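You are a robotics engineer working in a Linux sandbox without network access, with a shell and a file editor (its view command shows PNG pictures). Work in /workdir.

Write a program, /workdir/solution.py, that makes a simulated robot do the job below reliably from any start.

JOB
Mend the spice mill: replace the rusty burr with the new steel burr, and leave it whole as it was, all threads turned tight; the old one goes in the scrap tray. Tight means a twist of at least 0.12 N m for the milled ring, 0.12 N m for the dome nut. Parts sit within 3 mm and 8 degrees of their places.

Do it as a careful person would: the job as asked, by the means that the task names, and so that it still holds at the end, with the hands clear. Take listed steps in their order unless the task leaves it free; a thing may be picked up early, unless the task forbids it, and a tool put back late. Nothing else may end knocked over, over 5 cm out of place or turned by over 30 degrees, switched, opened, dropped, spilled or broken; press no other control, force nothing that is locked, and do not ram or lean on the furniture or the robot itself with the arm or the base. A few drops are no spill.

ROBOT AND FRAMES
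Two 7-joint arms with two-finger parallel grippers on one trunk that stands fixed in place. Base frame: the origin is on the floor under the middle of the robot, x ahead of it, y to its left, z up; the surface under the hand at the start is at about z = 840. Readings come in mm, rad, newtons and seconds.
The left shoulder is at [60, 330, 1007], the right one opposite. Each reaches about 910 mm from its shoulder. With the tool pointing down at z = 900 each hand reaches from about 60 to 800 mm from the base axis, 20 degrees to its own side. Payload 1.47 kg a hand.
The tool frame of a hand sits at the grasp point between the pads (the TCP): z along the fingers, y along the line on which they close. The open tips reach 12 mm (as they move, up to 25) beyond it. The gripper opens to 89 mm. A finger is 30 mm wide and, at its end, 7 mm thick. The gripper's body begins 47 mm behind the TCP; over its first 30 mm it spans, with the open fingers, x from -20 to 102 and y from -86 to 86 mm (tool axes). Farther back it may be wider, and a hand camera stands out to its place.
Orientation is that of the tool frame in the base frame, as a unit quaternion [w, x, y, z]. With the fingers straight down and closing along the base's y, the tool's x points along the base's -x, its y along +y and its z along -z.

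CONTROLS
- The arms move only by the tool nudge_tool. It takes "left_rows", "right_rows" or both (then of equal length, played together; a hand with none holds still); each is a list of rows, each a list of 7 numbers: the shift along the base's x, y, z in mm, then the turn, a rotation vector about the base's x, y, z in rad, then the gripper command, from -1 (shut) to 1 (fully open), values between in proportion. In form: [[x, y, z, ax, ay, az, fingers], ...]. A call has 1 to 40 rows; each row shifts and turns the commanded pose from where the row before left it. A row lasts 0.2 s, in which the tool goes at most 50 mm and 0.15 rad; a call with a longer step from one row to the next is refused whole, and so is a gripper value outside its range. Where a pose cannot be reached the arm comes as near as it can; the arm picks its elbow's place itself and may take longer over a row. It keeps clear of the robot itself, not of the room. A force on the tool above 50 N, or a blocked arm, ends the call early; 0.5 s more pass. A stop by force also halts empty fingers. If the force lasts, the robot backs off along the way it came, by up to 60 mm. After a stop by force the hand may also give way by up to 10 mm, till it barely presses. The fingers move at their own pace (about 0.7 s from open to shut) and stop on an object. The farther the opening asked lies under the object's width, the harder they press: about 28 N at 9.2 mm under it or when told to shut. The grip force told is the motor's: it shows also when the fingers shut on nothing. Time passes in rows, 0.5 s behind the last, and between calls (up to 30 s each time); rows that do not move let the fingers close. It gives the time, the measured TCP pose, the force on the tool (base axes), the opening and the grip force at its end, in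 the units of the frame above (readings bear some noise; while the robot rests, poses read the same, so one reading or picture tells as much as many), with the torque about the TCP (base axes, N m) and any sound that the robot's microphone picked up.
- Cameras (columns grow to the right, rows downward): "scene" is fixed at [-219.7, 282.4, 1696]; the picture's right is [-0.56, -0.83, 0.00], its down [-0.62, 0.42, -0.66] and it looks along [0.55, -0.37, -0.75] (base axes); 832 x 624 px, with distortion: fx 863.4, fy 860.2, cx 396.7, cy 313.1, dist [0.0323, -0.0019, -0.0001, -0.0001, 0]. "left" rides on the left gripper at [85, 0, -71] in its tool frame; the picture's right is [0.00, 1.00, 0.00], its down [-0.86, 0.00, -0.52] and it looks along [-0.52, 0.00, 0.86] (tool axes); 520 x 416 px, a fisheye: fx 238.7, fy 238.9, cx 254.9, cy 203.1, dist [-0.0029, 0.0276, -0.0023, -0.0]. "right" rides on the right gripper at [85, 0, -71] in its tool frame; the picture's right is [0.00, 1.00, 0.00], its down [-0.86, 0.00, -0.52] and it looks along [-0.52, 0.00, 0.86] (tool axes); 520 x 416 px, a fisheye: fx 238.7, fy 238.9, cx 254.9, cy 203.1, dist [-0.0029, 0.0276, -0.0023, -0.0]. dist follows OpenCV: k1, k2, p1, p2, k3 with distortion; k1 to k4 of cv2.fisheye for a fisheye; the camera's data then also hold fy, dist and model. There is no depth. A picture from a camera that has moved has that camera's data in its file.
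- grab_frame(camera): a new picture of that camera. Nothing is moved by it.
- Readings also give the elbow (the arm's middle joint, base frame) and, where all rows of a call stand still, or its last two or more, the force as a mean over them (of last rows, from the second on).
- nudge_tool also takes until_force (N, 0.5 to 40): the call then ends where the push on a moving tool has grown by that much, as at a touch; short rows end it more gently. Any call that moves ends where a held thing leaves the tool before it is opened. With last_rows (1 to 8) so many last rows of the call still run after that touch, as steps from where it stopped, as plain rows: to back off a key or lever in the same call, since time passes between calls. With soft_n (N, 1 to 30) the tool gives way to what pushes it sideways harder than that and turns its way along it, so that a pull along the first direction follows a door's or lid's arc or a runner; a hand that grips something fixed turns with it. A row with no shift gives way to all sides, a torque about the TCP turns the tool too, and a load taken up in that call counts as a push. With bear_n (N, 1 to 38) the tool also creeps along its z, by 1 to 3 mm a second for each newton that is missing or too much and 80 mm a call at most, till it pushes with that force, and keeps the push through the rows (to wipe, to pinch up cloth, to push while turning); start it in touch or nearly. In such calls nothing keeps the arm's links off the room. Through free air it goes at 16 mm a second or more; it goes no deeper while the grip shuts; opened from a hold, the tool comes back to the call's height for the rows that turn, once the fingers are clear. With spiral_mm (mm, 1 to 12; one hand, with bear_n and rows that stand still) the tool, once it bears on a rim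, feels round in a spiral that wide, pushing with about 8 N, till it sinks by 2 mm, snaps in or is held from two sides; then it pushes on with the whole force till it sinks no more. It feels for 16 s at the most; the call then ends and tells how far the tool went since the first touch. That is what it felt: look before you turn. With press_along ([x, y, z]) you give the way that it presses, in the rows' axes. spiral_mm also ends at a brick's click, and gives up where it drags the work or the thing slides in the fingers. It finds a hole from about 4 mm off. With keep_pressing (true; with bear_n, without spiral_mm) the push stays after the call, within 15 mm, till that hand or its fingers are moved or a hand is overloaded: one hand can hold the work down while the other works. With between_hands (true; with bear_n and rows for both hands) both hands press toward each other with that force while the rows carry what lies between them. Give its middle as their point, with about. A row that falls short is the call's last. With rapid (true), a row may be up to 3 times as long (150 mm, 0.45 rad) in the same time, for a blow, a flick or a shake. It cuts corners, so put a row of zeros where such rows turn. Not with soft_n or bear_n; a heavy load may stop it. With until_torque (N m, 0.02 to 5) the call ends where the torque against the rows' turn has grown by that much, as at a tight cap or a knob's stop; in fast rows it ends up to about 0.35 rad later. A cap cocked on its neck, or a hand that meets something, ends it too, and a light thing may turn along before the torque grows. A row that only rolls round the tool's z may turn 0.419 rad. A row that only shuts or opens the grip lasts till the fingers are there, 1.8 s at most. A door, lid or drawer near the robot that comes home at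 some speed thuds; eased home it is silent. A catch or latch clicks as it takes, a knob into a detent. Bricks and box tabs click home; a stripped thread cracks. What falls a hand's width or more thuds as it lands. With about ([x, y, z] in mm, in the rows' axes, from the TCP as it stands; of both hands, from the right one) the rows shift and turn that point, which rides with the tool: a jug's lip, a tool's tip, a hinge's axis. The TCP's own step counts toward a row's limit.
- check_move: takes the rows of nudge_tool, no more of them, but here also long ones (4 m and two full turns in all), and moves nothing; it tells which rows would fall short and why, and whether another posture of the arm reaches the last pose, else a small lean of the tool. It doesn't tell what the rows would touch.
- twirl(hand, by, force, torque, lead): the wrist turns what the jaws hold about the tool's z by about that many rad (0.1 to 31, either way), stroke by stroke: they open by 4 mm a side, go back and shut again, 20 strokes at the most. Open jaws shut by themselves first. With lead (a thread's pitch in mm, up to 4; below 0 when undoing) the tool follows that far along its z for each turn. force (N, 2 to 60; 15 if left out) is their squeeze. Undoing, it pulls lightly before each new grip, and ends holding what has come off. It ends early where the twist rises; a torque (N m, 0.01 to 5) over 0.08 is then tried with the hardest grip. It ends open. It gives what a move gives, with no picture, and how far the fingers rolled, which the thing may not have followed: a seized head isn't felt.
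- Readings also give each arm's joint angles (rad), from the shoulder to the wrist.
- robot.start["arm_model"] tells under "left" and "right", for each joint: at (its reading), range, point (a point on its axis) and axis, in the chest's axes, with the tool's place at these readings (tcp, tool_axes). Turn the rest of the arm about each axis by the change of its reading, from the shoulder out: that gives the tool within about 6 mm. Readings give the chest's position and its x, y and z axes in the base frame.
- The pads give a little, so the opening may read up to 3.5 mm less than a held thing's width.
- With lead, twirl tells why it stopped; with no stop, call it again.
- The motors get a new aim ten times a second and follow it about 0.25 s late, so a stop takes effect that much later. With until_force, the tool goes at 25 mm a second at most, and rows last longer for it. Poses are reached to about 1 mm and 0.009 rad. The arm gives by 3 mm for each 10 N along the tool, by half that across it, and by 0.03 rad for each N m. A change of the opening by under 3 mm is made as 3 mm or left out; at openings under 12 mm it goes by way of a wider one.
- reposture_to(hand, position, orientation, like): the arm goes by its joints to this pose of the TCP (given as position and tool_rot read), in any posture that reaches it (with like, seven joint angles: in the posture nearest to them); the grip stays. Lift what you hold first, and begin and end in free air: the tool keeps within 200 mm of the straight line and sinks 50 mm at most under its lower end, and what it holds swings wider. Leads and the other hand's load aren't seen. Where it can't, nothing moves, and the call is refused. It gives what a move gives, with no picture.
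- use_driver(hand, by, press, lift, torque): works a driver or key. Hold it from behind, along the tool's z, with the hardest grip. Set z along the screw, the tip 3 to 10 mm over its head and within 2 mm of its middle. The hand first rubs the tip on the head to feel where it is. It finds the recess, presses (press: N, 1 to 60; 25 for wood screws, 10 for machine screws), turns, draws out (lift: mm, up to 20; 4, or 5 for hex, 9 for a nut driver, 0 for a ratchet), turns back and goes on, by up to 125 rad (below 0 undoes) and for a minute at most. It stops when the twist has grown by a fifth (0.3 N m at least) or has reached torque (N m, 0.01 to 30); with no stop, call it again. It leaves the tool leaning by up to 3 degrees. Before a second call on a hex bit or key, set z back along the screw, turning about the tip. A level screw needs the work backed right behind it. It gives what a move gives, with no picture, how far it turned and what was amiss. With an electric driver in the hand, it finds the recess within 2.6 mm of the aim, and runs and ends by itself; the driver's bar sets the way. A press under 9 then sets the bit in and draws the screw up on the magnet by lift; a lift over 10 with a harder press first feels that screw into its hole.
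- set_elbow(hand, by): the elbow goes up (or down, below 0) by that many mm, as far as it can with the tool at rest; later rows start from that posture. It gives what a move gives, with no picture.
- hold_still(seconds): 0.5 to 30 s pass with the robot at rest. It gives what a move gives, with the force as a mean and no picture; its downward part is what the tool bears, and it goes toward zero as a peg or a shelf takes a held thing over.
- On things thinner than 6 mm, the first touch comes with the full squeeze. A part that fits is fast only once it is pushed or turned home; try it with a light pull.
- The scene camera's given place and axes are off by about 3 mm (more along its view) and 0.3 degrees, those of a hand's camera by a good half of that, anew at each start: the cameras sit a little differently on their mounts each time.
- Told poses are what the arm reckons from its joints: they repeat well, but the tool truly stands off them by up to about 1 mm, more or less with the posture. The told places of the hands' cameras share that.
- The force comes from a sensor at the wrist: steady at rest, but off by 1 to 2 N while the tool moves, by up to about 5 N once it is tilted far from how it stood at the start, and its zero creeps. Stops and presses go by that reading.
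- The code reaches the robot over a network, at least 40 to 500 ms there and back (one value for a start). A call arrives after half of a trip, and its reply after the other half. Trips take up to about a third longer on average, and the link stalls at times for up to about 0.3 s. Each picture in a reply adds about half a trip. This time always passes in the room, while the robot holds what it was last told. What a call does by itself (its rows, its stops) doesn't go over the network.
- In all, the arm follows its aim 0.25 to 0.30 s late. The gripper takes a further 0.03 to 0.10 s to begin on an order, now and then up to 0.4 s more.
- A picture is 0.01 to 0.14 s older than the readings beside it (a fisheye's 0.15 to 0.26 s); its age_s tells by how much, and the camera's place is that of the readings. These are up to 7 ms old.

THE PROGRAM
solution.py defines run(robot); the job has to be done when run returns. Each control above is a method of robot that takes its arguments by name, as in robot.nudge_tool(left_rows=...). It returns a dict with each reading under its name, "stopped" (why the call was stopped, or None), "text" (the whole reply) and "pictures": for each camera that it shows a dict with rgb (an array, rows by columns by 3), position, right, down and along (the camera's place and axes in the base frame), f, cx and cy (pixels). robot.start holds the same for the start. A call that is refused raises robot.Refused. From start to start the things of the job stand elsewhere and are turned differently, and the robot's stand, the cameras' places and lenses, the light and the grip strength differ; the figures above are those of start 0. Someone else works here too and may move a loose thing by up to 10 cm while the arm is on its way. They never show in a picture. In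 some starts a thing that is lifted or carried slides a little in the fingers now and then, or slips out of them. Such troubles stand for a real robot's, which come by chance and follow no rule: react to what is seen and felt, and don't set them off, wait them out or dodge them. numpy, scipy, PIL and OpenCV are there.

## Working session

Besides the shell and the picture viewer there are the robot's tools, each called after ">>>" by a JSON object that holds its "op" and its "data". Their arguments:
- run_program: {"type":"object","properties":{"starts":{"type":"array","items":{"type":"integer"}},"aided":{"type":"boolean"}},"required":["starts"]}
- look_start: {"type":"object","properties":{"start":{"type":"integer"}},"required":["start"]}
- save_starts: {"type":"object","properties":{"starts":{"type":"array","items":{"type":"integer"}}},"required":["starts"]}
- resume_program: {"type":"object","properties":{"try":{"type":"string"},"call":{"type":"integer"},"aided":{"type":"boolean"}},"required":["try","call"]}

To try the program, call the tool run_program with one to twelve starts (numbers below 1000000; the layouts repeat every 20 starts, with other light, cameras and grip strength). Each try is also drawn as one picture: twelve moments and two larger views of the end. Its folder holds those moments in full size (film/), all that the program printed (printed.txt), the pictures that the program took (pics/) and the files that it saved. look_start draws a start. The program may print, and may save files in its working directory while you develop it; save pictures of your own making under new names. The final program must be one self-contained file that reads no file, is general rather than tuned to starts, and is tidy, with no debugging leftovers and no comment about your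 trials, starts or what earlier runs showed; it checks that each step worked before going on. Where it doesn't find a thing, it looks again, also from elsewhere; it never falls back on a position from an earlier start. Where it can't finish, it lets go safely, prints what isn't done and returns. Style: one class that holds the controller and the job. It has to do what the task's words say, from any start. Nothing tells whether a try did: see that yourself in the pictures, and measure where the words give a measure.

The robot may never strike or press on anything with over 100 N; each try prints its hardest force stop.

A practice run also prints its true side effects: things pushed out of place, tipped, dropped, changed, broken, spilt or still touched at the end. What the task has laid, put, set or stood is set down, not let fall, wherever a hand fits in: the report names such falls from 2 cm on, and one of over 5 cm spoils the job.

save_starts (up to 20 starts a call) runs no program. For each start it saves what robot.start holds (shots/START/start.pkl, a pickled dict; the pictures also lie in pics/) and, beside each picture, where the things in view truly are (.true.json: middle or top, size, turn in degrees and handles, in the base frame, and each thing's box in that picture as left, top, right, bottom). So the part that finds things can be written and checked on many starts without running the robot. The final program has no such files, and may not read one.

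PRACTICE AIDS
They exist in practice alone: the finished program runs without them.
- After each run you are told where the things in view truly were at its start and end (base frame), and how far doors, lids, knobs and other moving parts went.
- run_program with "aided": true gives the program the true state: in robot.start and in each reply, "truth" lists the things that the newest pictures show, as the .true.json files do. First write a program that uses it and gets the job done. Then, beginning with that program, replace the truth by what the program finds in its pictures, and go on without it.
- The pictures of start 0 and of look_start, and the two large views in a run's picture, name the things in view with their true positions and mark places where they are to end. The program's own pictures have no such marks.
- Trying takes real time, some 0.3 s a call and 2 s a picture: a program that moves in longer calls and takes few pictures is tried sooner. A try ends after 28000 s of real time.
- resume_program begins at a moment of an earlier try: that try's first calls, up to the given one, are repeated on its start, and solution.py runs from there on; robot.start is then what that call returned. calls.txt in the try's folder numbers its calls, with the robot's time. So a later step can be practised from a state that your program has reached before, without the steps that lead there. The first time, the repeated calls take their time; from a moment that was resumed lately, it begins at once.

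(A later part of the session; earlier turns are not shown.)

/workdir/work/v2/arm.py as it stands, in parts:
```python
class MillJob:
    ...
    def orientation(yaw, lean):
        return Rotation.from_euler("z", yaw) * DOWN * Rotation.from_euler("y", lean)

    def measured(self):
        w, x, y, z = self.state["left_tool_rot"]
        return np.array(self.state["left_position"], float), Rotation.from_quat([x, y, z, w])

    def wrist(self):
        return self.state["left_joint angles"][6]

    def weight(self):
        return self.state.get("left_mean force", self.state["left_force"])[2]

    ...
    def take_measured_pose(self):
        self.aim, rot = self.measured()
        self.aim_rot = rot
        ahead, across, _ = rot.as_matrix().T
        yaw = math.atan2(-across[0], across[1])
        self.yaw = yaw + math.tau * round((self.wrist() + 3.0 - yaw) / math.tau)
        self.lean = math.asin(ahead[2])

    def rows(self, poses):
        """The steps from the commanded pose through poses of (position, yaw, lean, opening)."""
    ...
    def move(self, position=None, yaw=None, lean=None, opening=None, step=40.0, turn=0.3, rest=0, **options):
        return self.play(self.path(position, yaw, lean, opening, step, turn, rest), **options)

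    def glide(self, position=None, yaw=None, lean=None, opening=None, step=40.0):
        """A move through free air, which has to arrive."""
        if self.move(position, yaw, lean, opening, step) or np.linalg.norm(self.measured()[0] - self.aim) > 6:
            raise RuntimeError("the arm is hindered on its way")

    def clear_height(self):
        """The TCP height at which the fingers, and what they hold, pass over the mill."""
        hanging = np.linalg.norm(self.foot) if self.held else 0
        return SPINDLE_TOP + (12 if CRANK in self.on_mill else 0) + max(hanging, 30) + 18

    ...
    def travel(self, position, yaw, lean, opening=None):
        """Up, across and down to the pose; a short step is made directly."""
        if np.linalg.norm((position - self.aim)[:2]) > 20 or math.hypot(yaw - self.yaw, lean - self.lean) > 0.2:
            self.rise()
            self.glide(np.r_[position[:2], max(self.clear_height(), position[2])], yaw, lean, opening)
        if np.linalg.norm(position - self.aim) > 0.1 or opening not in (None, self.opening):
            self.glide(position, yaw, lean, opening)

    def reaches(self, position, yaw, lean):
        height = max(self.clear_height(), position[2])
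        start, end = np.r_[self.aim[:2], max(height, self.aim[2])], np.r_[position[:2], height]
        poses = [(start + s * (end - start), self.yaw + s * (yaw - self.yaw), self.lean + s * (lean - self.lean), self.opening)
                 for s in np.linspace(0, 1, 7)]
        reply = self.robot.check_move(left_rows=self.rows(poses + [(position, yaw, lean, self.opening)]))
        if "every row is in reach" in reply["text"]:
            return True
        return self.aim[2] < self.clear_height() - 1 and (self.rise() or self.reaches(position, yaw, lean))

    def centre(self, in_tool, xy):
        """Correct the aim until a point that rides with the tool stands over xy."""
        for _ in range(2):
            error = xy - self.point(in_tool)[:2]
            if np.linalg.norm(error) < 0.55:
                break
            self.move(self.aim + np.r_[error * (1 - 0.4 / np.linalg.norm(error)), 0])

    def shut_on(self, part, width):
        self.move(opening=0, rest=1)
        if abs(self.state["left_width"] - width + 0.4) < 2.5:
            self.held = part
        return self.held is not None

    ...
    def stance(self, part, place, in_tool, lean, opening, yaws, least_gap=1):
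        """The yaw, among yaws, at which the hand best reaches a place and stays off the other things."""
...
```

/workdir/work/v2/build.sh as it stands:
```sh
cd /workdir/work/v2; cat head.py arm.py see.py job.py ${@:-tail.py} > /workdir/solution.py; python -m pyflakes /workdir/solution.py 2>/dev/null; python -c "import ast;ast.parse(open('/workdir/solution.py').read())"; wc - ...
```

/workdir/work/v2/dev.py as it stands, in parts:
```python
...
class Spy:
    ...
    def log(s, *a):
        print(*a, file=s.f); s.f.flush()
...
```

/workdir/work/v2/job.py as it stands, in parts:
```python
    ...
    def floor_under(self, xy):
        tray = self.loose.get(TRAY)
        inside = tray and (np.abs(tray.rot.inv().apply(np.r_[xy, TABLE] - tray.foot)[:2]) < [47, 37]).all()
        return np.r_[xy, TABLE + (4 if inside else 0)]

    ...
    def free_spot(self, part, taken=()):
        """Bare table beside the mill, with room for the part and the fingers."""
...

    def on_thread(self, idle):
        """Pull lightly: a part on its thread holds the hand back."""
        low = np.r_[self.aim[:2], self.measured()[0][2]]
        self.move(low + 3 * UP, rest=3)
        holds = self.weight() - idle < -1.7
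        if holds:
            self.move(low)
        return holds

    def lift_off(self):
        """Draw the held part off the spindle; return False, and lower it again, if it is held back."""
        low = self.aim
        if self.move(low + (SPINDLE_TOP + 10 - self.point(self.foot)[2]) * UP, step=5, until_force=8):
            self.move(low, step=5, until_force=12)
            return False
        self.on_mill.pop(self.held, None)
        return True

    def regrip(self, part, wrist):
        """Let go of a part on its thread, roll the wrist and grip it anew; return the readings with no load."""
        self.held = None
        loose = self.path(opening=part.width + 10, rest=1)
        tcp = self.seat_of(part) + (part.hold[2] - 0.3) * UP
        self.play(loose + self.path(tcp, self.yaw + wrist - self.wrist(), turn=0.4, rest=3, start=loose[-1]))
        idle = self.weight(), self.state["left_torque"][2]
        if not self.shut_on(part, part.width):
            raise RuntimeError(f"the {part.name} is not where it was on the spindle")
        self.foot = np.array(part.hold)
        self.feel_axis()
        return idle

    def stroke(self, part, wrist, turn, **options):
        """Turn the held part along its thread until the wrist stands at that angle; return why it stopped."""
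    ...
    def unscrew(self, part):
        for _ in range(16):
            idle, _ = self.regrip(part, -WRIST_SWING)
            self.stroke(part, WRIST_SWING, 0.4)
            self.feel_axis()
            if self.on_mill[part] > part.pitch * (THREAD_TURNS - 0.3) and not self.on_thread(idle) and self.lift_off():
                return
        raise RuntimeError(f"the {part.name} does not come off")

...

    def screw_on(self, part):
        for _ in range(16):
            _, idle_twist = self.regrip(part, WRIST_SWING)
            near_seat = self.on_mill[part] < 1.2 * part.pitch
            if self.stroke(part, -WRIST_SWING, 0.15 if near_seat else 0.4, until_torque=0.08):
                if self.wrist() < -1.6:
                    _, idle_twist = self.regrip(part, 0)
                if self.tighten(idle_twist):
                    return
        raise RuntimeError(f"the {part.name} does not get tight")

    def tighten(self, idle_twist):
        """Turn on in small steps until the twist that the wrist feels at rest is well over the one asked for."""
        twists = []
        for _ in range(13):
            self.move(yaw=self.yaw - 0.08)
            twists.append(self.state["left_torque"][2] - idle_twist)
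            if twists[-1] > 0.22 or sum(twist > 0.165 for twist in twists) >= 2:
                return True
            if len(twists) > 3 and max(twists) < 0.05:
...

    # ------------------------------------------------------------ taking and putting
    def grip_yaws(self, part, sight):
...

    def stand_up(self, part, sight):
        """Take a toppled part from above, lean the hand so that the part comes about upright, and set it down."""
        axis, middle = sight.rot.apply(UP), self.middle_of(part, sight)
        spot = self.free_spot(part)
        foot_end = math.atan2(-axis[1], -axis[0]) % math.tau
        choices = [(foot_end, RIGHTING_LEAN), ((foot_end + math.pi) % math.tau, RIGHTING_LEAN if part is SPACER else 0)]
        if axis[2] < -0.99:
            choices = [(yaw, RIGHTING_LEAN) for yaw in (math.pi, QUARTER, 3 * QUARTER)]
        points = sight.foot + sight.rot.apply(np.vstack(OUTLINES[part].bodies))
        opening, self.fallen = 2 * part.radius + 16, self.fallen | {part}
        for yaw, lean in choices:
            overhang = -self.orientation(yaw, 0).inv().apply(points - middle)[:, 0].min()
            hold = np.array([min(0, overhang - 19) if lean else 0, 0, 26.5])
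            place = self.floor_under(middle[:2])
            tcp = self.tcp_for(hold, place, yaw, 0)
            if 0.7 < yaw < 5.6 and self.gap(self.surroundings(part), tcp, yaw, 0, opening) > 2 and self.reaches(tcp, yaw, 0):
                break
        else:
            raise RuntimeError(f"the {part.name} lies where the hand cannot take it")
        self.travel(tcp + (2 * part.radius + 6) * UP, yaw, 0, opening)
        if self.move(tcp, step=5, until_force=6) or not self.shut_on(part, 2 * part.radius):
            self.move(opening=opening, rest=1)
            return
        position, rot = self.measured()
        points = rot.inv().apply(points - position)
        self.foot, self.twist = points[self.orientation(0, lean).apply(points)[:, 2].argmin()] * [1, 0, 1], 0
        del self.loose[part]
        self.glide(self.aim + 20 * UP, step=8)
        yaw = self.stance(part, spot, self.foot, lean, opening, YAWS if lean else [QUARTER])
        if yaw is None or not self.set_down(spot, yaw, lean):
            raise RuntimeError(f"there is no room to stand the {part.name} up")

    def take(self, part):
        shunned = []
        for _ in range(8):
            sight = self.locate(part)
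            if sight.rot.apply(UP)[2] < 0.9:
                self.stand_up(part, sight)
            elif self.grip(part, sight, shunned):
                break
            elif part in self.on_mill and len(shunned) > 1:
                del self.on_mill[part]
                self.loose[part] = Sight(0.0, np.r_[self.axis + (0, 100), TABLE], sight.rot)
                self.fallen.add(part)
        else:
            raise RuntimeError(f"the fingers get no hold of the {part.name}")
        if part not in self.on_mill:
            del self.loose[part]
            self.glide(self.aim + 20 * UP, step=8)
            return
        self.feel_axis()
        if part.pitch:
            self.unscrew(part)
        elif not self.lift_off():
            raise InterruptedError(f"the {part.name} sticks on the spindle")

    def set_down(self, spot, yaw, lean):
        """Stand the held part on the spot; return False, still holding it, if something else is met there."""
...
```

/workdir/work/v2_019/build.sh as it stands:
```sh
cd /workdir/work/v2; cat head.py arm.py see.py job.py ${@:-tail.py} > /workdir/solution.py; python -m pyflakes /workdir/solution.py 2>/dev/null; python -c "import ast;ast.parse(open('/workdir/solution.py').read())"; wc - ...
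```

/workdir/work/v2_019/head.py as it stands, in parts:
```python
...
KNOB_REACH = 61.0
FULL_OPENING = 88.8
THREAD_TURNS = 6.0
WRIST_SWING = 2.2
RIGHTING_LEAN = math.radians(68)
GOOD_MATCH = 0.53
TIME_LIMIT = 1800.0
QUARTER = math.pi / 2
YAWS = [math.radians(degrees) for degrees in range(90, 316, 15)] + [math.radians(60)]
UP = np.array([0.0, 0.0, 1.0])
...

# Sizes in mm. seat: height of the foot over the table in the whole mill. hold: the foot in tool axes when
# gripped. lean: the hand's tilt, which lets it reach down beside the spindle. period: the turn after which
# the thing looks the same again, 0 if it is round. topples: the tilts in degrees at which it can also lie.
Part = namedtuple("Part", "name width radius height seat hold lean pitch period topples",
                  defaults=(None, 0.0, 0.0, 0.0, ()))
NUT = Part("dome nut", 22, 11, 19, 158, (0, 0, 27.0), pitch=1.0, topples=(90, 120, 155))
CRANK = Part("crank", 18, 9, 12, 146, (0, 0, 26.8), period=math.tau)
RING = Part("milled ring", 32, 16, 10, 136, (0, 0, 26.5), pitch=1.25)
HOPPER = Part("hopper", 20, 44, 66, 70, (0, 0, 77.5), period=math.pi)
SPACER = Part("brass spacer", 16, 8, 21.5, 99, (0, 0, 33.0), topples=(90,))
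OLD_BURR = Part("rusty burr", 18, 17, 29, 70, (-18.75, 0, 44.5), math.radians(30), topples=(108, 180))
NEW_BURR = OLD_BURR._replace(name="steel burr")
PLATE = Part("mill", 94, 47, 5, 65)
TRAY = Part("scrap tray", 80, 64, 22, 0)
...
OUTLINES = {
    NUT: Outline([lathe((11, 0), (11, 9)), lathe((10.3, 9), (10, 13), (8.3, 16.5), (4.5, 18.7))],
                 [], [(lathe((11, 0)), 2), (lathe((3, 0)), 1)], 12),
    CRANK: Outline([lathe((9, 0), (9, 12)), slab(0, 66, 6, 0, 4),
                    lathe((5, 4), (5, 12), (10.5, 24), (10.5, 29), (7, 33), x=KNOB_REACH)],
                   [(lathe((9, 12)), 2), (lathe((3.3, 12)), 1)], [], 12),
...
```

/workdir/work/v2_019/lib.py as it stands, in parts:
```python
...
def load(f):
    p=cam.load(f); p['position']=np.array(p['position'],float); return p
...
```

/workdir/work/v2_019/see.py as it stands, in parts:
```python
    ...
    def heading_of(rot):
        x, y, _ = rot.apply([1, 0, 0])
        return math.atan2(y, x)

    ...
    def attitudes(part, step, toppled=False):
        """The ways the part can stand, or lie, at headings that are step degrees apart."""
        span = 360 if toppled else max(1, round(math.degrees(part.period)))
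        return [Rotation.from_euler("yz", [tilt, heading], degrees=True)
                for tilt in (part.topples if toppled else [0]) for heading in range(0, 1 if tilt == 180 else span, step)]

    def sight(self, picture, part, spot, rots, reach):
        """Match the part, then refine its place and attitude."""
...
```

```bash
cd /workdir/work/v2; cat > summ.py <<'EOF'
import sys,glob,re,numpy as np
for d in sorted(glob.glob('/workdir/runs/%s_start*'%sys.argv[1]),key=lambda d:int(d.split('start')[1])):
    L=open(d+'/log.txt').read().split('\n'); out=[]
    def feet(pat): return [tuple(round(float(v)) for v in re.search(r'-> S\([\d.]+ \[ *([-\d.]+) +([-\d.]+)',l).groups()) for l in L if pat in l and '-> S(' in l]
    for nm,pat in (('burr','## inspect steel burr'),('tray','## find_tray')):
        f=feet(pat)
        if f and np.ptp(f,axis=0).max()>6: out.append(f'{nm} moved {f}')
    n=sum('-> None' in l and '## inspect' in l for l in L)
    if n: out.append(f'inspect misses {n}')
    n=sum('-> False' in l and '## ' in l for l in L)
    if n: out.append('False: '+','.join(l.split()[1] for l in L if '-> False' in l and '## ' in l))
    tw=[];cur=[];idle=0
    for l in L:
        m=re.search(r' tz ([-\d.]+)',l)
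        if 'regrip<' in l and m and 'shut_on' not in l: idle=float(m.group(1))
        if ' tighten<' in l: cur.append(float(m.group(1))-idle)
        if '## tighten' in l: tw.append('%.2f/%d'%(max(cur),len(cur))); cur=[]
    F=[(max(abs(float(v)) for v in m.groups()),l.split()[0],l.split()[2]) for l in L for m in [re.search(r' F ([-\d.]+) ([-\d.]+) ([-\d.]+)',l)] if m]
    print(d.split('/')[-1],'tight',tw,'Fmax',max(F),'; '.join(out))
EOF
python summ.py 020; python summ.py 019; grep -A16 "stroke<screw_on.*stopped" /workdir/runs/020_start18/log.txt | cut -c1-150 | tail -32
```

```text
020_start12 tight ['0.26/2', '0.19/5'] Fmax (6.6, '345', 'on_thread<start_thread') burr moved [(266, -53), (265, -53), (255, -81)]; inspect misses 1
020_start16 tight [] Fmax (0.5, '22', 'travel<inspect') 
020_start17 tight ['0.24/2', '0.19/4'] Fmax (9.1, '390', 'on_thread<start_thread') 
020_start18 tight ['0.23/1', '0.19/9'] Fmax (7.0, '310', 'on_thread<start_thread') 
020_start22 tight ['0.31/2', '0.16/13'] Fmax (7.0, '360', 'on_thread<start_thread') inspect misses 2
020_start23 tight ['0.28/3', '0.21/6'] Fmax (8.6, '412', 'on_thread<start_thread') inspect misses 1
020_start24 tight ['0.28/3', '0.18/13'] Fmax (12.3, '67', 'on_thread<unscrew') 
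020_start25 tight ['0.37/2', '0.23/2'] Fmax (10.0, '320', 'on_thread<start_thread') 
019_start12 tight [] Fmax (4.4, '344', 'fit<carry') False: rusty,rusty,rusty,rusty,start_thread,start_thread,start_thread,start_thread
019_start14 tight ['0.27/2', '0.24/5'] Fmax (6.6, '348', 'fit<carry') False: rusty,rusty,rusty,rusty,start_thread
019_start15 tight [] Fmax (4.3, '340', 'start_thread<fit') False: rusty,rusty,rusty,rusty,start_thread,start_thread,start_thread,start_thread
019_start16 tight [] Fmax (5.4, '30', 'inspect<find') False: rusty,rusty,rusty
019_start17 tight [] Fmax (5.3, '29', 'travel<inspect') False: rusty,rusty,rusty,rusty,start_thread,start_thread,start_thread,start_thread
019_start18 tight ['0.25/1'] Fmax (10.5, '326', 'on_thread<start_thread') False: rusty,rusty,rusty,rusty,start_thread,start_thread,start_thread,start_thread
019_start19 tight ['0.24/5', '0.14/13'] Fmax (9.7, '467', 'on_thread<start_thread') False: rusty,rusty,rusty,rusty,start_thread,start_thread
019_start21 tight ['0.26/4', '0.15/13'] Fmax (4.8, '568', 'on_thread<start_thread') inspect misses 3; False: rusty,rusty,rusty,rusty,rusty,rusty,rusty,start_thread,start_thread,start_thread
337 602.0 release<fit p 470.0 20.8 1003.6 F -0.2 -0.4 -0.4 tz -0.01 w 43.2 q 1.04 -0.68 
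338 604.2 fit<carry p 469.9 19.8 1053.8 F -0.1 -0.4 -0.6 tz -0.01 w 43.2 q 1.03 -0.68 
339 605.5 travel<mill_from_above p 469.8 18.5 1076.2 F -0.4 -0.1 -0.5 tz -0.01 w 60.3 q 1.0 -0.96 
340 606.5 mill_from_above<watch_mill p 469.6 18.1 1076.0 F -0.4 -0.3 -0.5 tz -0.01 w 60.3 q 1.0 -0.96 
341 606.5 PIC 28 mill_from_above<watch_mill<fit
   ## mill_from_above [469.9  19.1] -> [pic S(0.74 [469.9  18.8 910. ] h90.0 t0)] axis [469.9  19.1] TRUE [470, 20] y-90 t0 z840 
   ## carry milled ring . -> None axis [469.9  19.1] TRUE [470, 20] y166 t0 z976 
   ## stance crank [559.4 219.8 840. ] [0 0 77] -> 1.57 axis [469.9  19.1] TRUE [560, 187] y-89 t0 z840 
343 608.7 travel<inspect p 559.2 219.2 1053.7 F -0.5 -0.4 -0.3 tz -0.01 w 88.7 q 0.71 -1.4 
344 610.1 travel<inspect p 560.0 219.9 916.6 F -0.4 -0.3 -0.1 tz -0.01 w 88.7 q 0.75 -1.45 
345 611.1 inspect<find p 559.0 219.4 916.2 F -0.5 -0.3 -0.6 tz 0.0 w 88.7 q 0.75 -1.45 
346 611.1 PIC 29 inspect<find<locate
   ## inspect crank [559.4 219.8] True -> S(0.75 [559.5 219.2 840. ] h-89.5 t0) axis [469.9  19.1] TRUE [560, 187] y-89 t0 z840 
   ## locate crank -> S(0.75 [559.5 219.2 840. ] h-89.5 t0) axis [469.9  19.1] TRUE [560, 187] y-89 t0 z840 
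--
408 743.4 stroke<screw_on p 469.8 20.6 1023.1 F -0.4 0.0 -0.5 tz -0.09 w 21.2 q 0.64 -0.43 stopped in row 19: the torque grew by the amount asked
409 744.2 tighten<screw_on p 469.8 20.6 1023.1 F -0.6 -0.6 -0.4 tz 0.09 w 21.2 q 0.64 -0.51 
410 745.0 tighten<screw_on p 469.8 20.5 1023.1 F -0.4 -0.7 -0.3 tz 0.09 w 21.2 q 0.63 -0.59 
411 745.8 tighten<screw_on p 469.8 20.5 1023.1 F -0.4 -1.0 -0.4 tz 0.11 w 21.2 q 0.63 -0.66 
412 746.6 tighten<screw_on p 469.8 20.5 1023.1 F -0.7 -0.7 -0.4 tz 0.15 w 21.5 q 0.62 -0.74 
413 747.4 tighten<screw_on p 469.8 20.5 1023.1 F -0.3 -0.9 -0.4 tz 0.1 w 21.5 q 0.62 -0.83 
414 748.2 tighten<screw_on p 469.9 20.5 1023.1 F -0.8 -0.9 -0.4 tz 0.11 w 21.5 q 0.61 -0.9 
415 749.0 tighten<screw_on p 469.9 20.6 1023.1 F -0.5 -0.9 -0.3 tz 0.11 w 21.2 q 0.61 -0.98 
416 749.7 tighten<screw_on p 469.9 20.6 1023.1 F -0.5 -1.0 -0.3 tz 0.17 w 21.2 q 0.6 -1.06 
417 750.5 tighten<screw_on p 469.9 20.6 1023.1 F -0.9 -0.6 -0.2 tz 0.18 w 21.5 q 0.6 -1.14 
   ## tighten -0.01 -> True axis [470.   20.8] TRUE [470, 20] y162 t0 z998 
418 751.7 release<fit p 469.9 20.5 1023.1 F -0.7 -0.6 -0.3 tz -0.01 w 33.6 q 0.6 -1.15 
419 752.9 fit<carry p 469.8 20.8 1066.8 F -0.6 -0.9 -0.6 tz -0.01 w 33.6 q 0.59 -1.15 
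420 753.9 travel<mill_from_above p 470.0 21.6 1077.1 F -0.7 -0.7 -0.3 tz -0.01 w 60.3 q 0.6 -0.92 
421 754.9 mill_from_above<watch_mill p 469.7 21.5 1076.8 F -0.6 -0.8 -0.3 tz 0.0 w 60.3 q 0.6 -0.92 
422 754.9 PIC 32 mill_from_above<watch_mill<fit
   ## mill_from_above [470.   20.8] -> [pic S(0.65 [469.2  20.8 910. ] h89.2 t0)] axis [470.   20.8] TRUE [470, 20] y-90 t0 z840 
```

```bash
cd /workdir/work/v2; cat > e1.py <<'EOF'

def run(robot):
    job = MillJob(robot); job.opening = 0
    def tru():
        t = [t for t in job.state.get('truth', []) if t['name'] == 'dome nut']
        return t[0] if t else None
    def twist(n=6):
        v = []
        for _ in range(n):
            r = robot.hold_still(seconds=0.5); job.state.update(r); v.append(r['left_torque'][2])
        return np.mean(v), np.std(v)
    def steps(tag, n, d):
        for i in range(n):
            job.move(yaw=job.yaw + d)
            first = job.state['left_torque'][2]; m, s = twist(4); t = tru()
            print(tag, i, 'hand %.1f' % math.degrees(job.heading_of(job.measured()[1])), 'nut', t and t['yaw'], 'tz %.2f mean %.3f' % (first, m), 'w', job.state['left_width'], job.state['left_grasp_force'])
    print(tru())
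    steps('A', 10, -0.08)
    job.move(opening=33, rest=1); print('idle', twist(), tru()['yaw'])
    job.move(job.aim - 5 * UP, yaw=job.yaw + 0.8, rest=1); job.move(opening=0, rest=1); print('shut', twist(), job.state['left_position'])
    steps('B', 10, -0.08)
    job.move(opening=33, rest=1); print('idle', twist(), tru()['yaw'])
    job.move(yaw=job.yaw + 0.8, rest=1)
    r = robot.twirl(hand='left', by=1.5, force=60, torque=0.25, lead=1.0); job.state.update(r); print(r['text'][:900]); job.take_measured_pose(); job.opening = 33
    job.move(rest=1); print(tru()['yaw'])
    job.move(opening=0, rest=1)
    steps('U', 8, 0.03)
EOF
sh build.sh e1.py; sed -n 405,412p /workdir/runs/020_start18/calls.txt | cut -c1-200
```

```text
886 /workdir/solution.py
405 733.3 s nudge_tool
406 737.3 s nudge_tool
407 738.5 s nudge_tool
408 743.4 s nudge_tool
409 744.2 s nudge_tool
410 745.0 s nudge_tool
411 745.8 s nudge_tool
412 746.6 s nudge_tool
```

>>> {"op": "resume_program", "data": {"try": "020_start18", "call": 408, "aided": true}}

```text
start 18: the program ran to its end; ended at 923 s after 166 calls; force stops 0; side effects: sm acorn is still touched; picture: runs/021_start18/film.png
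truly, at the start (base frame, mm): new steel burr middle [347.0, 45.0, 854.0], turned 140.0 degrees; brass spacer middle [470.0, 20.0, 950.0], turned -90.0 degrees; mill hopper middle [470.0, 20.0, 943.0], turned -90.0 degrees; mill crank middle [470.0, -13.0, 1002.0], turned -90.0 degrees; milled ring middle [470.0, 20.0, 981.0], turned -90.0 degrees; dome nut middle [470.0, 20.0, 1007.0], turned -90.0 degrees; rusty burr middle [470.0, 20.0, 924.0], turned -90.0 degrees; scrap top [446.0, 238.0, 844.0], turned 4.0 degrees; scrap tray middle [446.0, 238.0, 851.0], turned 4.0 degrees; spice mill base middle [470.0, 20.0, 923.0], turned -90.0 degrees; spice mill leaflet middle [420.0, -275.0, 840.0], turned -90.0 degrees
truly, at the end (base frame, mm): new steel burr middle [470.0, 20.0, 924.0], turned 125.0 degrees; brass spacer middle [470.0, 21.0, 950.0], turned -90.0 degrees; mill hopper middle [470.0, 20.0, 943.0], turned -90.0 degrees; mill crank middle [468.0, -12.0, 1002.0], turned -93.0 degrees; milled ring middle [470.0, 20.0, 981.0], turned 164.0 degrees; dome nut middle [470.0, 20.0, 1007.0], turned 160.0 degrees; rusty burr middle [445.0, 239.0, 858.0], turned -90.0 degrees; scrap top [446.0, 238.0, 844.0], turned 4.0 degrees; spice mill base middle [470.0, 20.0, 923.0], turned -90.0 degrees; scrap tray middle [446.0, 238.0, 851.0], turned 4.0 degrees; walnut middle [702.0, 152.0, 857.0], turned -166.0 degrees; nut bowl middle [730.0, 170.0, 859.0], turned 90.0 degrees; walnut middle [745.0, 161.0, 859.0], turned -31.0 degrees; spice mill leaflet middle [420.0, -275.0, 840.0], turned -90.0 degrees; walnut middle [730.0, 203.0, 857.0], turned 86.0 degrees; dry crust middle [846.0, -66.0, 855.0], turned -58.0 degrees
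-75.5 nut 165.0 tz 0.13 mean 0.035 w 21.2 21.7
A 3 hand -80.1 nut 163.0 tz 0.13 mean 0.023 w 21.5 21.9
A 4 hand -84.6 nut 163.0 tz 0.09 mean 0.035 w 21.5 22.2
A 5 hand -89.2 nut 163.0 tz 0.10 mean 0.045 w 21.5 22.0
A 6 hand -93.8 nut 162.0 tz 0.10 mean 0.025 w 21.2 21.5
A 7 hand -98.6 nut 162.0 tz 0.15 mean 0.048 w 21.2 22.0
A 8 hand -103.3 nut 161.0 tz 0.15 mean 0.055 w 21.5 22.5
A 9 hand -107.6 nut 161.0 tz 0.11 mean 0.033 w 21.5 21.7
idle (np.float64(-0.011666666666666667), np.float64(0.003726779962499649)) 161.0
shut (np.float64(0.01), np.float64(0.015275252316519466)) [469.7, 21.1, 1018.9]
B 0 hand -66.3 nut 161.0 tz 0.09 mean 0.018 w 21.5 21.5
B 1 hand -71.1 nut 161.0 tz 0.06 mean -0.020 w 21.2 22.0
B 2 hand -75.5 nut 161.0 tz 0.09 mean 0.023 w 21.2 21.7
B 3 hand -80.3 nut 160.0 tz 0.15 mean 0.033 w 21.2 22.0
B 4 hand -84.8 nut 160.0 tz 0.13 mean 0.028 w 21.5 21.6
B 5 hand -89.4 nut 160.0 tz 0.11 mean 0.013 w 21.5 21.9
B 6 hand -93.8 nut 160.0 tz 0.12 mean 0.035 w 21.2 21.9
B 7 hand -98.5 nut 160.0 tz 0.13 mean 0.060 w 21.2 22.4
B 8 hand -103.1 nut 159.0 tz 0.14 mean 0.028 w 21.2 22.7
B 9 hand -107.7 nut 159.0 tz 0.10 mean 0.050 w 21.5 21.6
idle (np.float64(-0.015), np.float64(0.005)) 159.0
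clock: 880.3
left_position: [469.7, 20.9, 1018.2]
left_tool_rot: [-0.002, -0.279, 0.96, 0.005]
left_force: [-0.4, -0.8, -0.6]
left_mean force: [-0.24, -0.97, -0.74]
left_torque: [0.12, -0.08, -0.01]
left_width: 32.5
left_grasp_force: 0.0
left_joint angles: [0.394, 0.133, 0.271, 1.737, -0.038, 1.288, -1.902]
left_elbow: [137.1, 283.0, 1291.0]
right_position: [330.2, -580.4, 1229.3]
right_tool_rot: [0.0, 0.0, 1.0, 0.0]
right_force: [-0.3, 0.0, -0.1]
right_mean force: [-0.22, 0.0, -0.15]
right_torque: [0.02, -0.03, 0.0]
right_width: 88.7
right_grasp_force: 0.1
right_joint angles: [1.365, -1.014, -0.71, 1.388, -0.942, 2.388, -2.991]
right_elbow: [46.9, -559.9, 1196.0]
chest position: [0.1, -0.1, 1007.2]
chest axes: [[1.0, 0.0, 0.0], [0.0, 1.0, 0.0], [0.0, 0.0, 1.0]]
fingers rolled: 1.501
strokes: 2
158.0
U 0 hand -146.1 nut 158.0 tz -0.10 mean -0.010 w 21.2 21.6
U 1 hand -144.4 nut 158.0 tz -0.10 mean -0.015 w 21.2 22.1
U 2 hand -142.7 nut 159.0 tz -0.15 mean -0.035 w 21.2 22.1
U 3 hand -140.8 nut 159.0 tz -0.14 mean -0.037 w 21.2 21.5
U 4 hand -139.4 nut 159.0 tz -0.16 mean -0.048 w 21.2 21.7
U 5 hand -137.5 nut 160.0 tz -0.17 mean -0.040 w 21.2 22.0
U 6 hand -135.8 nut 160.0 tz -0.14 mean -0.040 w 21.5 21.9
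U 7 hand -134.4 nut 160.0 tz -0.12 mean -0.030 w 21.5 22.2
```

```bash
cd /workdir/work/v2; cat > e1.py <<'EOF'

def run(robot):
    job = MillJob(robot); job.opening = 0
    def tru():
        T = {t['name']: t for t in job.state.get('truth', [])}
        return [T[n]['yaw'] for n in ('dome nut', 'mill crank', 'milled ring', 'spice mill base')]
    def trial(sign, turn, tq, swing=0.9):
        job.move(opening=33, rest=1); job.move(yaw=job.yaw - job.wrist() - sign * swing / 2 - 0.6, rest=1); job.move(opening=0, rest=1)
        y = job.yaw; t0 = job.state['left_torque'][2]
        st = job.move(yaw=job.yaw + sign * swing, turn=turn, until_torque=tq)
        print(sign, turn, tq, 'STOP' if st else 'no', '%.2f' % (job.yaw - y), t0, job.state['left_torque'][2], tru())
    print(tru())
    for tq in (0.1, 0.13, 0.16, 0.19, 0.22): trial(-1, 0.1, tq)
    for tq in (0.16, 0.19, 0.22, 0.26): trial(-1, 0.3, tq)
    for tq in (0.08, 0.11, 0.14, 0.17, 0.2): trial(1, 0.05, tq, 0.6)
    for tq in (0.2, 0.25): trial(1, 0.3, tq)
EOF
sh build.sh e1.py
```

```text
875 /workdir/solution.py
```

>>> {"op": "resume_program", "data": {"try": "020_start18", "call": 408, "aided": true}}

```text
start 18: the program ran to its end; ended at 819 s after 64 calls; force stops 0; side effects: sm acorn is still touched; picture: runs/022_start18/film.png
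truly, at the start (base frame, mm): new steel burr middle [347.0, 45.0, 854.0], turned 140.0 degrees; brass spacer middle [470.0, 20.0, 950.0], turned -90.0 degrees; mill hopper middle [470.0, 20.0, 943.0], turned -90.0 degrees; mill crank middle [470.0, -13.0, 1002.0], turned -90.0 degrees; milled ring middle [470.0, 20.0, 981.0], turned -90.0 degrees; dome nut middle [470.0, 20.0, 1007.0], turned -90.0 degrees; rusty burr middle [470.0, 20.0, 924.0], turned -90.0 degrees; scrap top [446.0, 238.0, 844.0], turned 4.0 degrees; scrap tray middle [446.0, 238.0, 851.0], turned 4.0 degrees; spice mill base middle [470.0, 20.0, 923.0], turned -90.0 degrees; spice mill leaflet middle [420.0, -275.0, 840.0], turned -90.0 degrees
truly, at the end (base frame, mm): new steel burr middle [470.0, 20.0, 924.0], turned 125.0 degrees; brass spacer middle [470.0, 21.0, 950.0], turned -90.0 degrees; mill hopper middle [470.0, 20.0, 943.0], turned -90.0 degrees; mill crank middle [470.0, -12.0, 1002.0], turned -90.0 degrees; milled ring middle [470.0, 20.0, 981.0], turned 166.0 degrees; dome nut middle [470.0, 20.0, 1008.0], turned -100.0 degrees; rusty burr middle [445.0, 239.0, 858.0], turned -90.0 degrees; scrap top [446.0, 238.0, 844.0], turned 4.0 degrees; spice mill base middle [470.0, 20.0, 923.0], turned -90.0 degrees; scrap tray middle [446.0, 238.0, 851.0], turned 4.0 degrees; walnut middle [702.0, 152.0, 857.0], turned -166.0 degrees; nut bowl middle [730.0, 170.0, 859.0], turned 90.0 degrees; walnut middle [745.0, 161.0, 859.0], turned -31.0 degrees; spice mill leaflet middle [420.0, -275.0, 840.0], turned -90.0 degrees; walnut middle [730.0, 203.0, 857.0], turned 86.0 degrees; dry crust middle [846.0, -66.0, 855.0], turned -58.0 degrees
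[174.0, -90.0, 166.0, -90.0]
-1 0.1 0.1 STOP -0.11 0.0 -0.08 [164.0, -90.0, 166.0, -90.0]
-1 0.1 0.13 STOP -0.03 -0.01 -0.15 [163.0, -90.0, 166.0, -90.0]
-1 0.1 0.16 STOP -0.11 0.05 -0.05 [162.0, -90.0, 166.0, -90.0]
-1 0.1 0.19 STOP -0.12 -0.01 -0.08 [161.0, -90.0, 166.0, -90.0]
-1 0.1 0.22 STOP -0.16 -0.01 -0.09 [161.0, -90.0, 165.0, -90.0]
-1 0.3 0.16 STOP -0.10 -0.01 -0.1 [161.0, -90.0, 165.0, -90.0]
-1 0.3 0.19 STOP -0.14 -0.02 -0.01 [177.0, -90.0, 165.0, -90.0]
-1 0.3 0.22 no -0.90 -0.01 0.09 [160.0, -91.0, 165.0, -90.0]
-1 0.3 0.26 no -0.90 -0.02 0.08 [160.0, -91.0, 165.0, -90.0]
1 0.05 0.08 STOP -0.00 -0.01 0.08 [160.0, -91.0, 165.0, -90.0]
1 0.05 0.11 STOP 0.00 -0.01 0.1 [160.0, -91.0, 165.0, -90.0]
1 0.05 0.14 STOP 0.02 -0.02 0.09 [160.0, -91.0, 165.0, -90.0]
1 0.05 0.17 STOP 0.21 -0.01 0.11 [160.0, -91.0, 165.0, -90.0]
1 0.05 0.2 STOP 0.27 -0.02 0.08 [161.0, -90.0, 165.0, -90.0]
1 0.3 0.2 no 0.90 -0.02 0.01 [-152.0, -90.0, 166.0, -90.0]
1 0.3 0.25 no 0.90 -0.01 -0.02 [-100.0, -90.0, 166.0, -90.0]
```

```bash
cd /workdir/runs; for s in 12 22 23; do echo == $s; grep -B5 -A7 "## inspect.*-> None" 020_start$s/log.txt | grep -E "##|PIC|CHECK" | cut -c1-230; done
```

```text
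== 12
   ## stance hopper [409.8 321.3 840. ] [0 0 131] -> 1.57 axis [370.4 -79.8] TRUE [410, 321] y-90 t0 z840 
295 491.3 PIC 27 inspect<find<locate
   ## inspect hopper [409.8 321.3] True -> None axis [370.4 -79.8] TRUE [471, 289] y-90 t0 z840 
299 494.7 PIC 28 overviews<leads<find
   ## scan pic hopper [409.8 321.3 840. ] -> [S(0.85 [471.8 289.1 840. ] h90.0 t0) S(0.29 [575.3 316.6 840. ] h168.0 t0) S(0.24 [572.2 410.9 840. ] h132.8 t0) S(0.21 [428.8 191.4 840. ] h35.2 t0)] axis [370.4 -79.8] TRUE [471, 289
   ## stance hopper [471.8 289.1 840. ] [0 0 196] -> 1.57 axis [370.4 -79.8] TRUE [471, 289] y-90 t0 z840 
== 22
21 30.4 PIC 4 inspect<find<survey
   ## stance steel burr [225.  -31.6 840. ] [0 0 94] -> 1.57 axis [368.6 -79.2] TRUE [226, -33] y-95 t0 z840 
25 33.0 PIC 5 inspect<find<survey
   ## inspect steel burr [225.9 -31.7] False -> None axis [368.6 -79.2] TRUE [256, -110] y-96 t0 z840 
30 38.1 PIC 6 overviews<leads<find
   ## scan pic steel burr [ 348.6 -169.2  840. ] -> [S(0.53 [ 256.1 -110.   840. ] h0.0 t0) S(0.42 [383.1 -50.8 840. ] h0.0 t0) S(0.37 [ 311.4 -255.6  840. ] h0.0 t0) S(0.36 [ 220.4 -363.4  840. ] h0.0 t0)] axis [368.6 -79.2] TRUE
   ## stance steel burr [ 256.1 -110.   840. ] [0 0 159] -> 1.83 axis [368.6 -79.2] TRUE [256, -110] y-96 t0 z840 
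   ## stance milled ring [430.6  91.  840. ] [0 0 140] -> 1.57 axis [369.7 -79.7] TRUE [419, 46] y-8 t0 z840 
161 300.5 PIC 16 inspect<find<locate
   ## inspect milled ring [430.6  91. ] False -> None axis [369.7 -79.7] TRUE [419, 46] y-8 t0 z840 
165 303.4 PIC 17 overviews<leads<find
   ## scan pic milled ring [430.6  91.  840. ] -> [S(0.77 [420.4  46.2 840. ] h0.0 t0) S(0.47 [ 258.1 -109.6  840. ] h0.0 t0) S(0.43 [604.6  50.4 840. ] h0.0 t0) S(0.32 [566.4 293.9 840. ] h0.0 t0)] axis [369.7 -79.7] TRUE [419, 4
   ## stance milled ring [420.4  46.2 840. ] [0 0 140] -> 1.57 axis [369.7 -79.7] TRUE [419, 46] y-8 t0 z840 
== 23
27 38.8 PIC 5 inspect<find<survey
   ## inspect steel burr [340.6 123. ] False -> None axis [420.6  18.8] TRUE [295, 179] y-78 t0 z840 
32 47.8 PIC 6 overviews<leads<find
   ## scan pic steel burr [400.6 -71.2 840. ] -> [S(0.41 [441.2  49.  840. ] h0.0 t0) S(0.38 [ 363.7 -157.6  840. ] h0.0 t0) S(0.33 [ 292.2 -261.3  840. ] h0.0 t0) S(0.27 [ 486.3 -116.7  840. ] h0.0 t0)] axis [420.6  18.8] TRUE [2
```

```bash
cd /workdir/work/v2; cat > ed.py <<'EOF'
def sub(f, a, b):
    s=open(f).read(); assert s.count(a)==1, (f,a,s.count(a)); open(f,'w').write(s.replace(a,b))
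def between(f, a, b, new):
    s=open(f).read(); assert s.count(a)==1, (f,a,s.count(a)); i=s.index(a); j=s.index(b,i+len(a)); open(f,'w').write(s[:i]+new+s[j:])
EOF
python - <<'EOF'
from ed import *
between('arm.py','    def reaches(','    def centre(','''    def reaches(self, position, yaw, lean):
        """Whether the arm can travel to the pose."""
        start = np.r_[self.aim[:2], max(self.clear_height(), self.aim[2])], self.yaw, self.lean
        end = np.r_[position[:2], max(self.clear_height(), position[2])], yaw, lean
        poses = [(*(a + share * (b - a) for a, b in zip(start, end)), self.opening) for share in np.linspace(0, 1, 7)]
        reply = self.robot.check_move(left_rows=self.rows(poses + [(position, yaw, lean, self.opening)]))
        return "every row is in reach" in reply["text"]

''')
between('job.py','    def on_thread(','    def lift_off(','''    def on_thread(self, idle):
        """Pull lightly: a part on its thread holds the hand back."""
        low = np.r_[self.aim[:2], self.measured()[0][2]]
        for pull in (1.6, 3.2):
            self.move(low + pull * UP, rest=3)
            if self.weight() - idle < -1.7:
                self.move(low)
                return True
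        return False

''')
sub('job.py','''return the readings with no load."""''','''return the weight felt with no load."""''')
sub('job.py','''        idle = self.weight(), self.state["left_torque"][2]
''','''        idle = self.weight()
''')
sub('job.py','idle, _ = self.regrip(part, -WRIST_SWING)','idle = self.regrip(part, -WRIST_SWING)')
between('job.py','    def screw_on(','    # ------------------------------------------------------------ taking','''    def screw_on(self, part):
        for _ in range(16):
            self.regrip(part, WRIST_SWING)
            near_seat = self.on_mill[part] < 1.2 * part.pitch
            if self.stroke(part, -WRIST_SWING, 0.15 if near_seat else 0.4, until_torque=0.08) and self.tighten(part):
                return
        raise RuntimeError(f"the {part.name} does not get tight")

    def tighten(self, part):
        """Turn on slowly; return whether the twist got well over the one asked for."""
        self.regrip(part, max(self.wrist(), -0.5))
        tight = self.stroke(part, self.wrist() - 0.9, 0.08, until_torque=TIGHT)
        for _ in range(4):                  # a stop springs the hand back, so the last turns are plain ones
            self.move(yaw=self.yaw - 0.08)
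            if self.state["left_torque"][2] > TIGHT + 0.03:
                break
        return bool(tight)

''')
sub('head.py','WRIST_SWING = 2.2\n','WRIST_SWING = 2.2\nTIGHT = 0.16\n')
sub('head.py','RIGHTING_LEAN = math.radians(68)\n','RIGHTING_LEANS = math.radians(-12), math.radians(58)\n')
EOF
python - <<'EOF'
import json
for r in ('017_start16',):
    print(open(f'/workdir/runs/{r}/printed.txt').read()[:300])
    m=json.load(open(f'/workdir/runs/{r}/pics_truth.json'))
    print([x['T'].get('dome nut') for x in m][:12])
EOF
```

```text
the dome nut slipped out
  at 150.5 call 74 z 1061.0 nut [288, 103] y175 t69 z836
  then nut [281, 80] y135 t156 z835
FAILED 81 158.9 RuntimeError('toppled nut [281, 80] y135 t156 z835')

[[[370.0, -80.0, 1007.0], -90.0, 0, [998.0, 1017.0]], [[370.0, -80.0, 1007.0], -90.0, 0, [998.0, 1017.0]], [[370.0, -80.0, 1007.0], -90.0, 0, [998.0, 1017.0]], [[370.0, -80.0, 1007.0], -90.0, 0, [998.0, 1017.0]], [[370.0, -80.0, 1007.0], -90.0, 0, [998.0, 1017.0]], [[370.0, -80.0, 1007.0], -90.0, 0, [998.0, 1017.0]], [[370.0, -80.0, 1007.0], -90.0, 0, [998.0, 1017.0]], [[370.0, -80.0, 1007.0], -90.0, 0, [998.0, 1017.0]], [[281.0, 80.0, 849.0], 135.0, 156, [835.0, 864.0]], [[281.0, 80.0, 850.0], 135.0, 156, [835.0, 864.0]]]
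```

```bash
cd /workdir/work/v2; python - <<'EOF'
from ed import *
between('job.py','    def stand_up(','    def take(','''    def stand_up(self, part, sight):
        """Take a toppled part from above, lean the hand over so that the part comes about upright, and set it down.

        A part whose foot points where the wrist cannot turn is only laid down another way round."""
        axis, (height, width) = sight.rot.apply(UP), part.waist
        waist = sight.foot + sight.rot.apply([KNOB_REACH * (part is CRANK), 0, height])
        points = sight.foot + sight.rot.apply(np.vstack(OUTLINES[part].bodies))
        foot_end = math.atan2(-axis[1], -axis[0]) % math.tau
        choices = [(foot_end, RIGHTING_LEANS), ((foot_end + math.pi) % math.tau, RIGHTING_LEANS if part is SPACER else (0, 0))]
        if axis[2] < -0.99:
            choices = [(yaw, RIGHTING_LEANS) for yaw in YAWS[::3]]
        spot, opening = self.free_spot(part), min(width + 16, FULL_OPENING)
        self.fallen.add(part)
        for yaw, (lean, last_lean) in choices:
            tcp = np.r_[waist[:2], max(self.floor_under(waist[:2])[2] + 28.6, waist[2] + 10)]
            down = self.orientation(yaw, lean).apply(self.orientation(0, last_lean).inv().apply(-UP))
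            if last_lean:                   # the part has to stick out beyond the fingers, to meet the table first
                tcp[:2] -= max(0, 28.5 - ((points - tcp) @ down).max()) * down[:2] / (down[:2] @ down[:2])
            if 0.7 < yaw < 5.6 and self.stance(part, tcp, (0, 0, 0), lean, opening, [yaw]):
                break
        else:
            raise RuntimeError(f"the {part.name} lies where the hand cannot take it")
        self.travel(tcp + (2 * part.radius + 6) * UP, yaw, lean, opening)
        if self.move(tcp, step=5, until_force=6) or not self.shut_on(part, width):
            self.move(opening=opening, rest=1)
            return
        position, rot = self.measured()
        self.foot, self.twist = rot.inv().apply(points[(points @ down).argmax()] - position) * [1, 0, 1], 0
        del self.loose[part]
        self.glide(self.aim + 20 * UP, step=8)
        yaw = self.stance(part, spot, self.foot, last_lean, opening, YAWS if last_lean else [QUARTER])
        if yaw is None or not self.set_down(spot, yaw, last_lean):
            raise RuntimeError(f"there is no room to stand the {part.name} up")

''')
between('head.py','# Sizes in mm.','NEW_BURR =','''# Sizes in mm. seat: height of the foot over the table in the whole mill. hold: the foot in tool axes when
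# gripped. lean: the hand's tilt, which lets it reach down beside the spindle. period: the turn after which
# the thing looks the same again, 0 if it is round. topples: the tilts in degrees at which it can also lie.
# waist: where along its height it is taken then, and how wide it is there.
Part = namedtuple("Part", "name width radius height seat hold lean pitch period topples waist",
                  defaults=(None, 0.0, 0.0, 0.0, (), None))
NUT = Part("dome nut", 22, 11, 19, 158, (0, 0, 27.0), pitch=1.0, topples=(90, 120, 155), waist=(8, 22))
CRANK = Part("crank", 18, 9, 12, 146, (0, 0, 26.8), period=math.tau, topples=(95, -95), waist=(27, 21))
RING = Part("milled ring", 32, 16, 10, 136, (0, 0, 26.5), pitch=1.25)
HOPPER = Part("hopper", 20, 44, 66, 70, (0, 0, 77.5), period=math.pi, topples=(90, 165), waist=(27, 68))
SPACER = Part("brass spacer", 16, 8, 21.5, 99, (0, 0, 33.0), topples=(90,), waist=(11, 16))
OLD_BURR = Part("rusty burr", 18, 17, 29, 70, (-18.75, 0, 44.5), math.radians(30), topples=(108, 180), waist=(10, 34))
''')
sub('see.py','Rotation.from_euler("yz", [tilt, heading]','Rotation.from_euler("xz", [tilt, heading]')
EOF
grep -E "## (set_down|calibrate|find_tray|carry|inspect steel)" /workdir/runs/020_start25/log.txt | cut -c1-190 | head -24; grep -B2 "## carry rusty" /workdir/runs/020_start25/log.txt | cut -c1-150;  grep -B6 "## carry rusty" /workdir/runs/020_start25/log.txt | head -3| cut -c1-150
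```

```text
   ## calibrate S(0.70 [368.2 -78.5 910. ] h90.0 t0) -> None axis [369.6 -78.9] TRUE [370, -80] y-90 t0 z840 shift [-0.4  1.4  0. ]
   ## find_tray -> S(1.00 [419.6  92.1 840. ] h90.0 t0) axis [369.6 -78.9] TRUE [370, -80] y-90 t0 z840 
   ## inspect steel burr [303.9 123.6] False -> S(0.70 [303.2 122.7 840. ] h0.0 t0) axis [369.6 -78.9] TRUE [303, 122] y-179 t0 z840 
   ## set_down [359.6 201.1 840. ] 4.43 0.00 -> True axis [370.1 -79.9] TRUE [370, -80] y-90 t0 z840 
   ## carry dome nut . -> None axis [370.1 -79.9] TRUE [359, 199] y2 t0 z840 
   ## calibrate S(0.74 [369.9 -79.  910. ] h89.2 t0) -> None axis [370.1 -79.9] TRUE [370, -80] y-90 t0 z840 shift [ 0.5  1.2 -0. ]
   ## set_down [250.1 250.1 840. ] 1.57 0.00 -> True axis [370.1 -79.9] TRUE [370, -80] y-90 t0 z840 
   ## carry crank . -> None axis [370.1 -79.9] TRUE [250, 218] y-90 t0 z840 
   ## set_down [440.1 210.1 840. ] 4.52 0.00 -> True axis [370.1 -79.9] TRUE [370, -80] y-90 t0 z840 
   ## carry milled ring . -> None axis [370.1 -79.9] TRUE [441, 210] y72 t0 z840 
   ## set_down [370.1 310.1 840. ] 1.57 0.00 -> True axis [370. -80.] TRUE [370, -80] y-90 t0 z840 
   ## carry hopper . -> None axis [370. -80.] TRUE [370, 310] y-90 t0 z840 
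   ## set_down [260. 330. 840.] 1.57 0.00 -> True axis [370. -80.] TRUE [370, -80] y-90 t0 z840 
   ## carry brass spacer . -> None axis [370. -80.] TRUE [260, 329] y-90 t0 z840 
   ## find_tray -> S(1.00 [420.1  89.6 840. ] h90.0 t0) axis [370.  -79.9] TRUE [420, 177] y-90 t0 z1026 
   ## set_down [420.1  89.6 844. ] 1.57 0.52 -> True axis [370.  -79.9] TRUE [370, -80] y-90 t0 z840 
   ## find_tray -> S(1.00 [419.6  91.1 840. ] h90.0 t0) axis [370.  -79.9] TRUE [370, -80] y-90 t0 z840 
   ## carry rusty burr . -> None axis [370.  -79.9] TRUE [421, 90] y-90 t0 z844 
   ## inspect steel burr [303.2 122.7] True -> S(0.70 [303.4 121.8 840. ] h0.0 t0) axis [370.  -79.9] TRUE [303, 122] y-179 t0 z840 
   ## carry steel burr . -> None axis [370.  -79.9] TRUE [370, -80] y-176 t0 z910 
   ## carry brass spacer . -> None axis [370.  -79.9] TRUE [370, -80] y-90 t0 z939 
   ## carry hopper . -> None axis [370.  -79.9] TRUE [370, -80] y-90 t0 z910 
   ## carry milled ring . -> None axis [370.  -79.7] TRUE [370, -80] y-98 t0 z976 
   ## carry crank . -> None axis [370.  -79.7] TRUE [370, -114] y-90 t6 z980 
222 398.5 PIC 20 inspect<find<scrap
   ## inspect rusty burr [420.6  90.5] True -> S(0.74 [420.5  90.7 844. ] h0.0 t0) axis [370.  -79.9] TRUE [421, 90] y-90 t0 z844 
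   ## carry rusty burr . -> None axis [370.  -79.9] TRUE [421, 90] y-90 t0 z844 
   ## stance rusty burr [420.6  90.5 844. ] [0 0 94] -> 1.57 axis [370.  -79.9] TRUE [421, 90] y-90 t0 z844 
219 396.1 travel<inspect p 420.0 91.3 1054.1 F -0.2 0.9 0.8 tz -0.01 w 88.9 q 2.08 -1.58 
220 397.5 travel<inspect p 420.0 90.6 937.7 F -0.2 0.9 -0.2 tz 0.0 w 88.9 q 2.09 -1.65 
```

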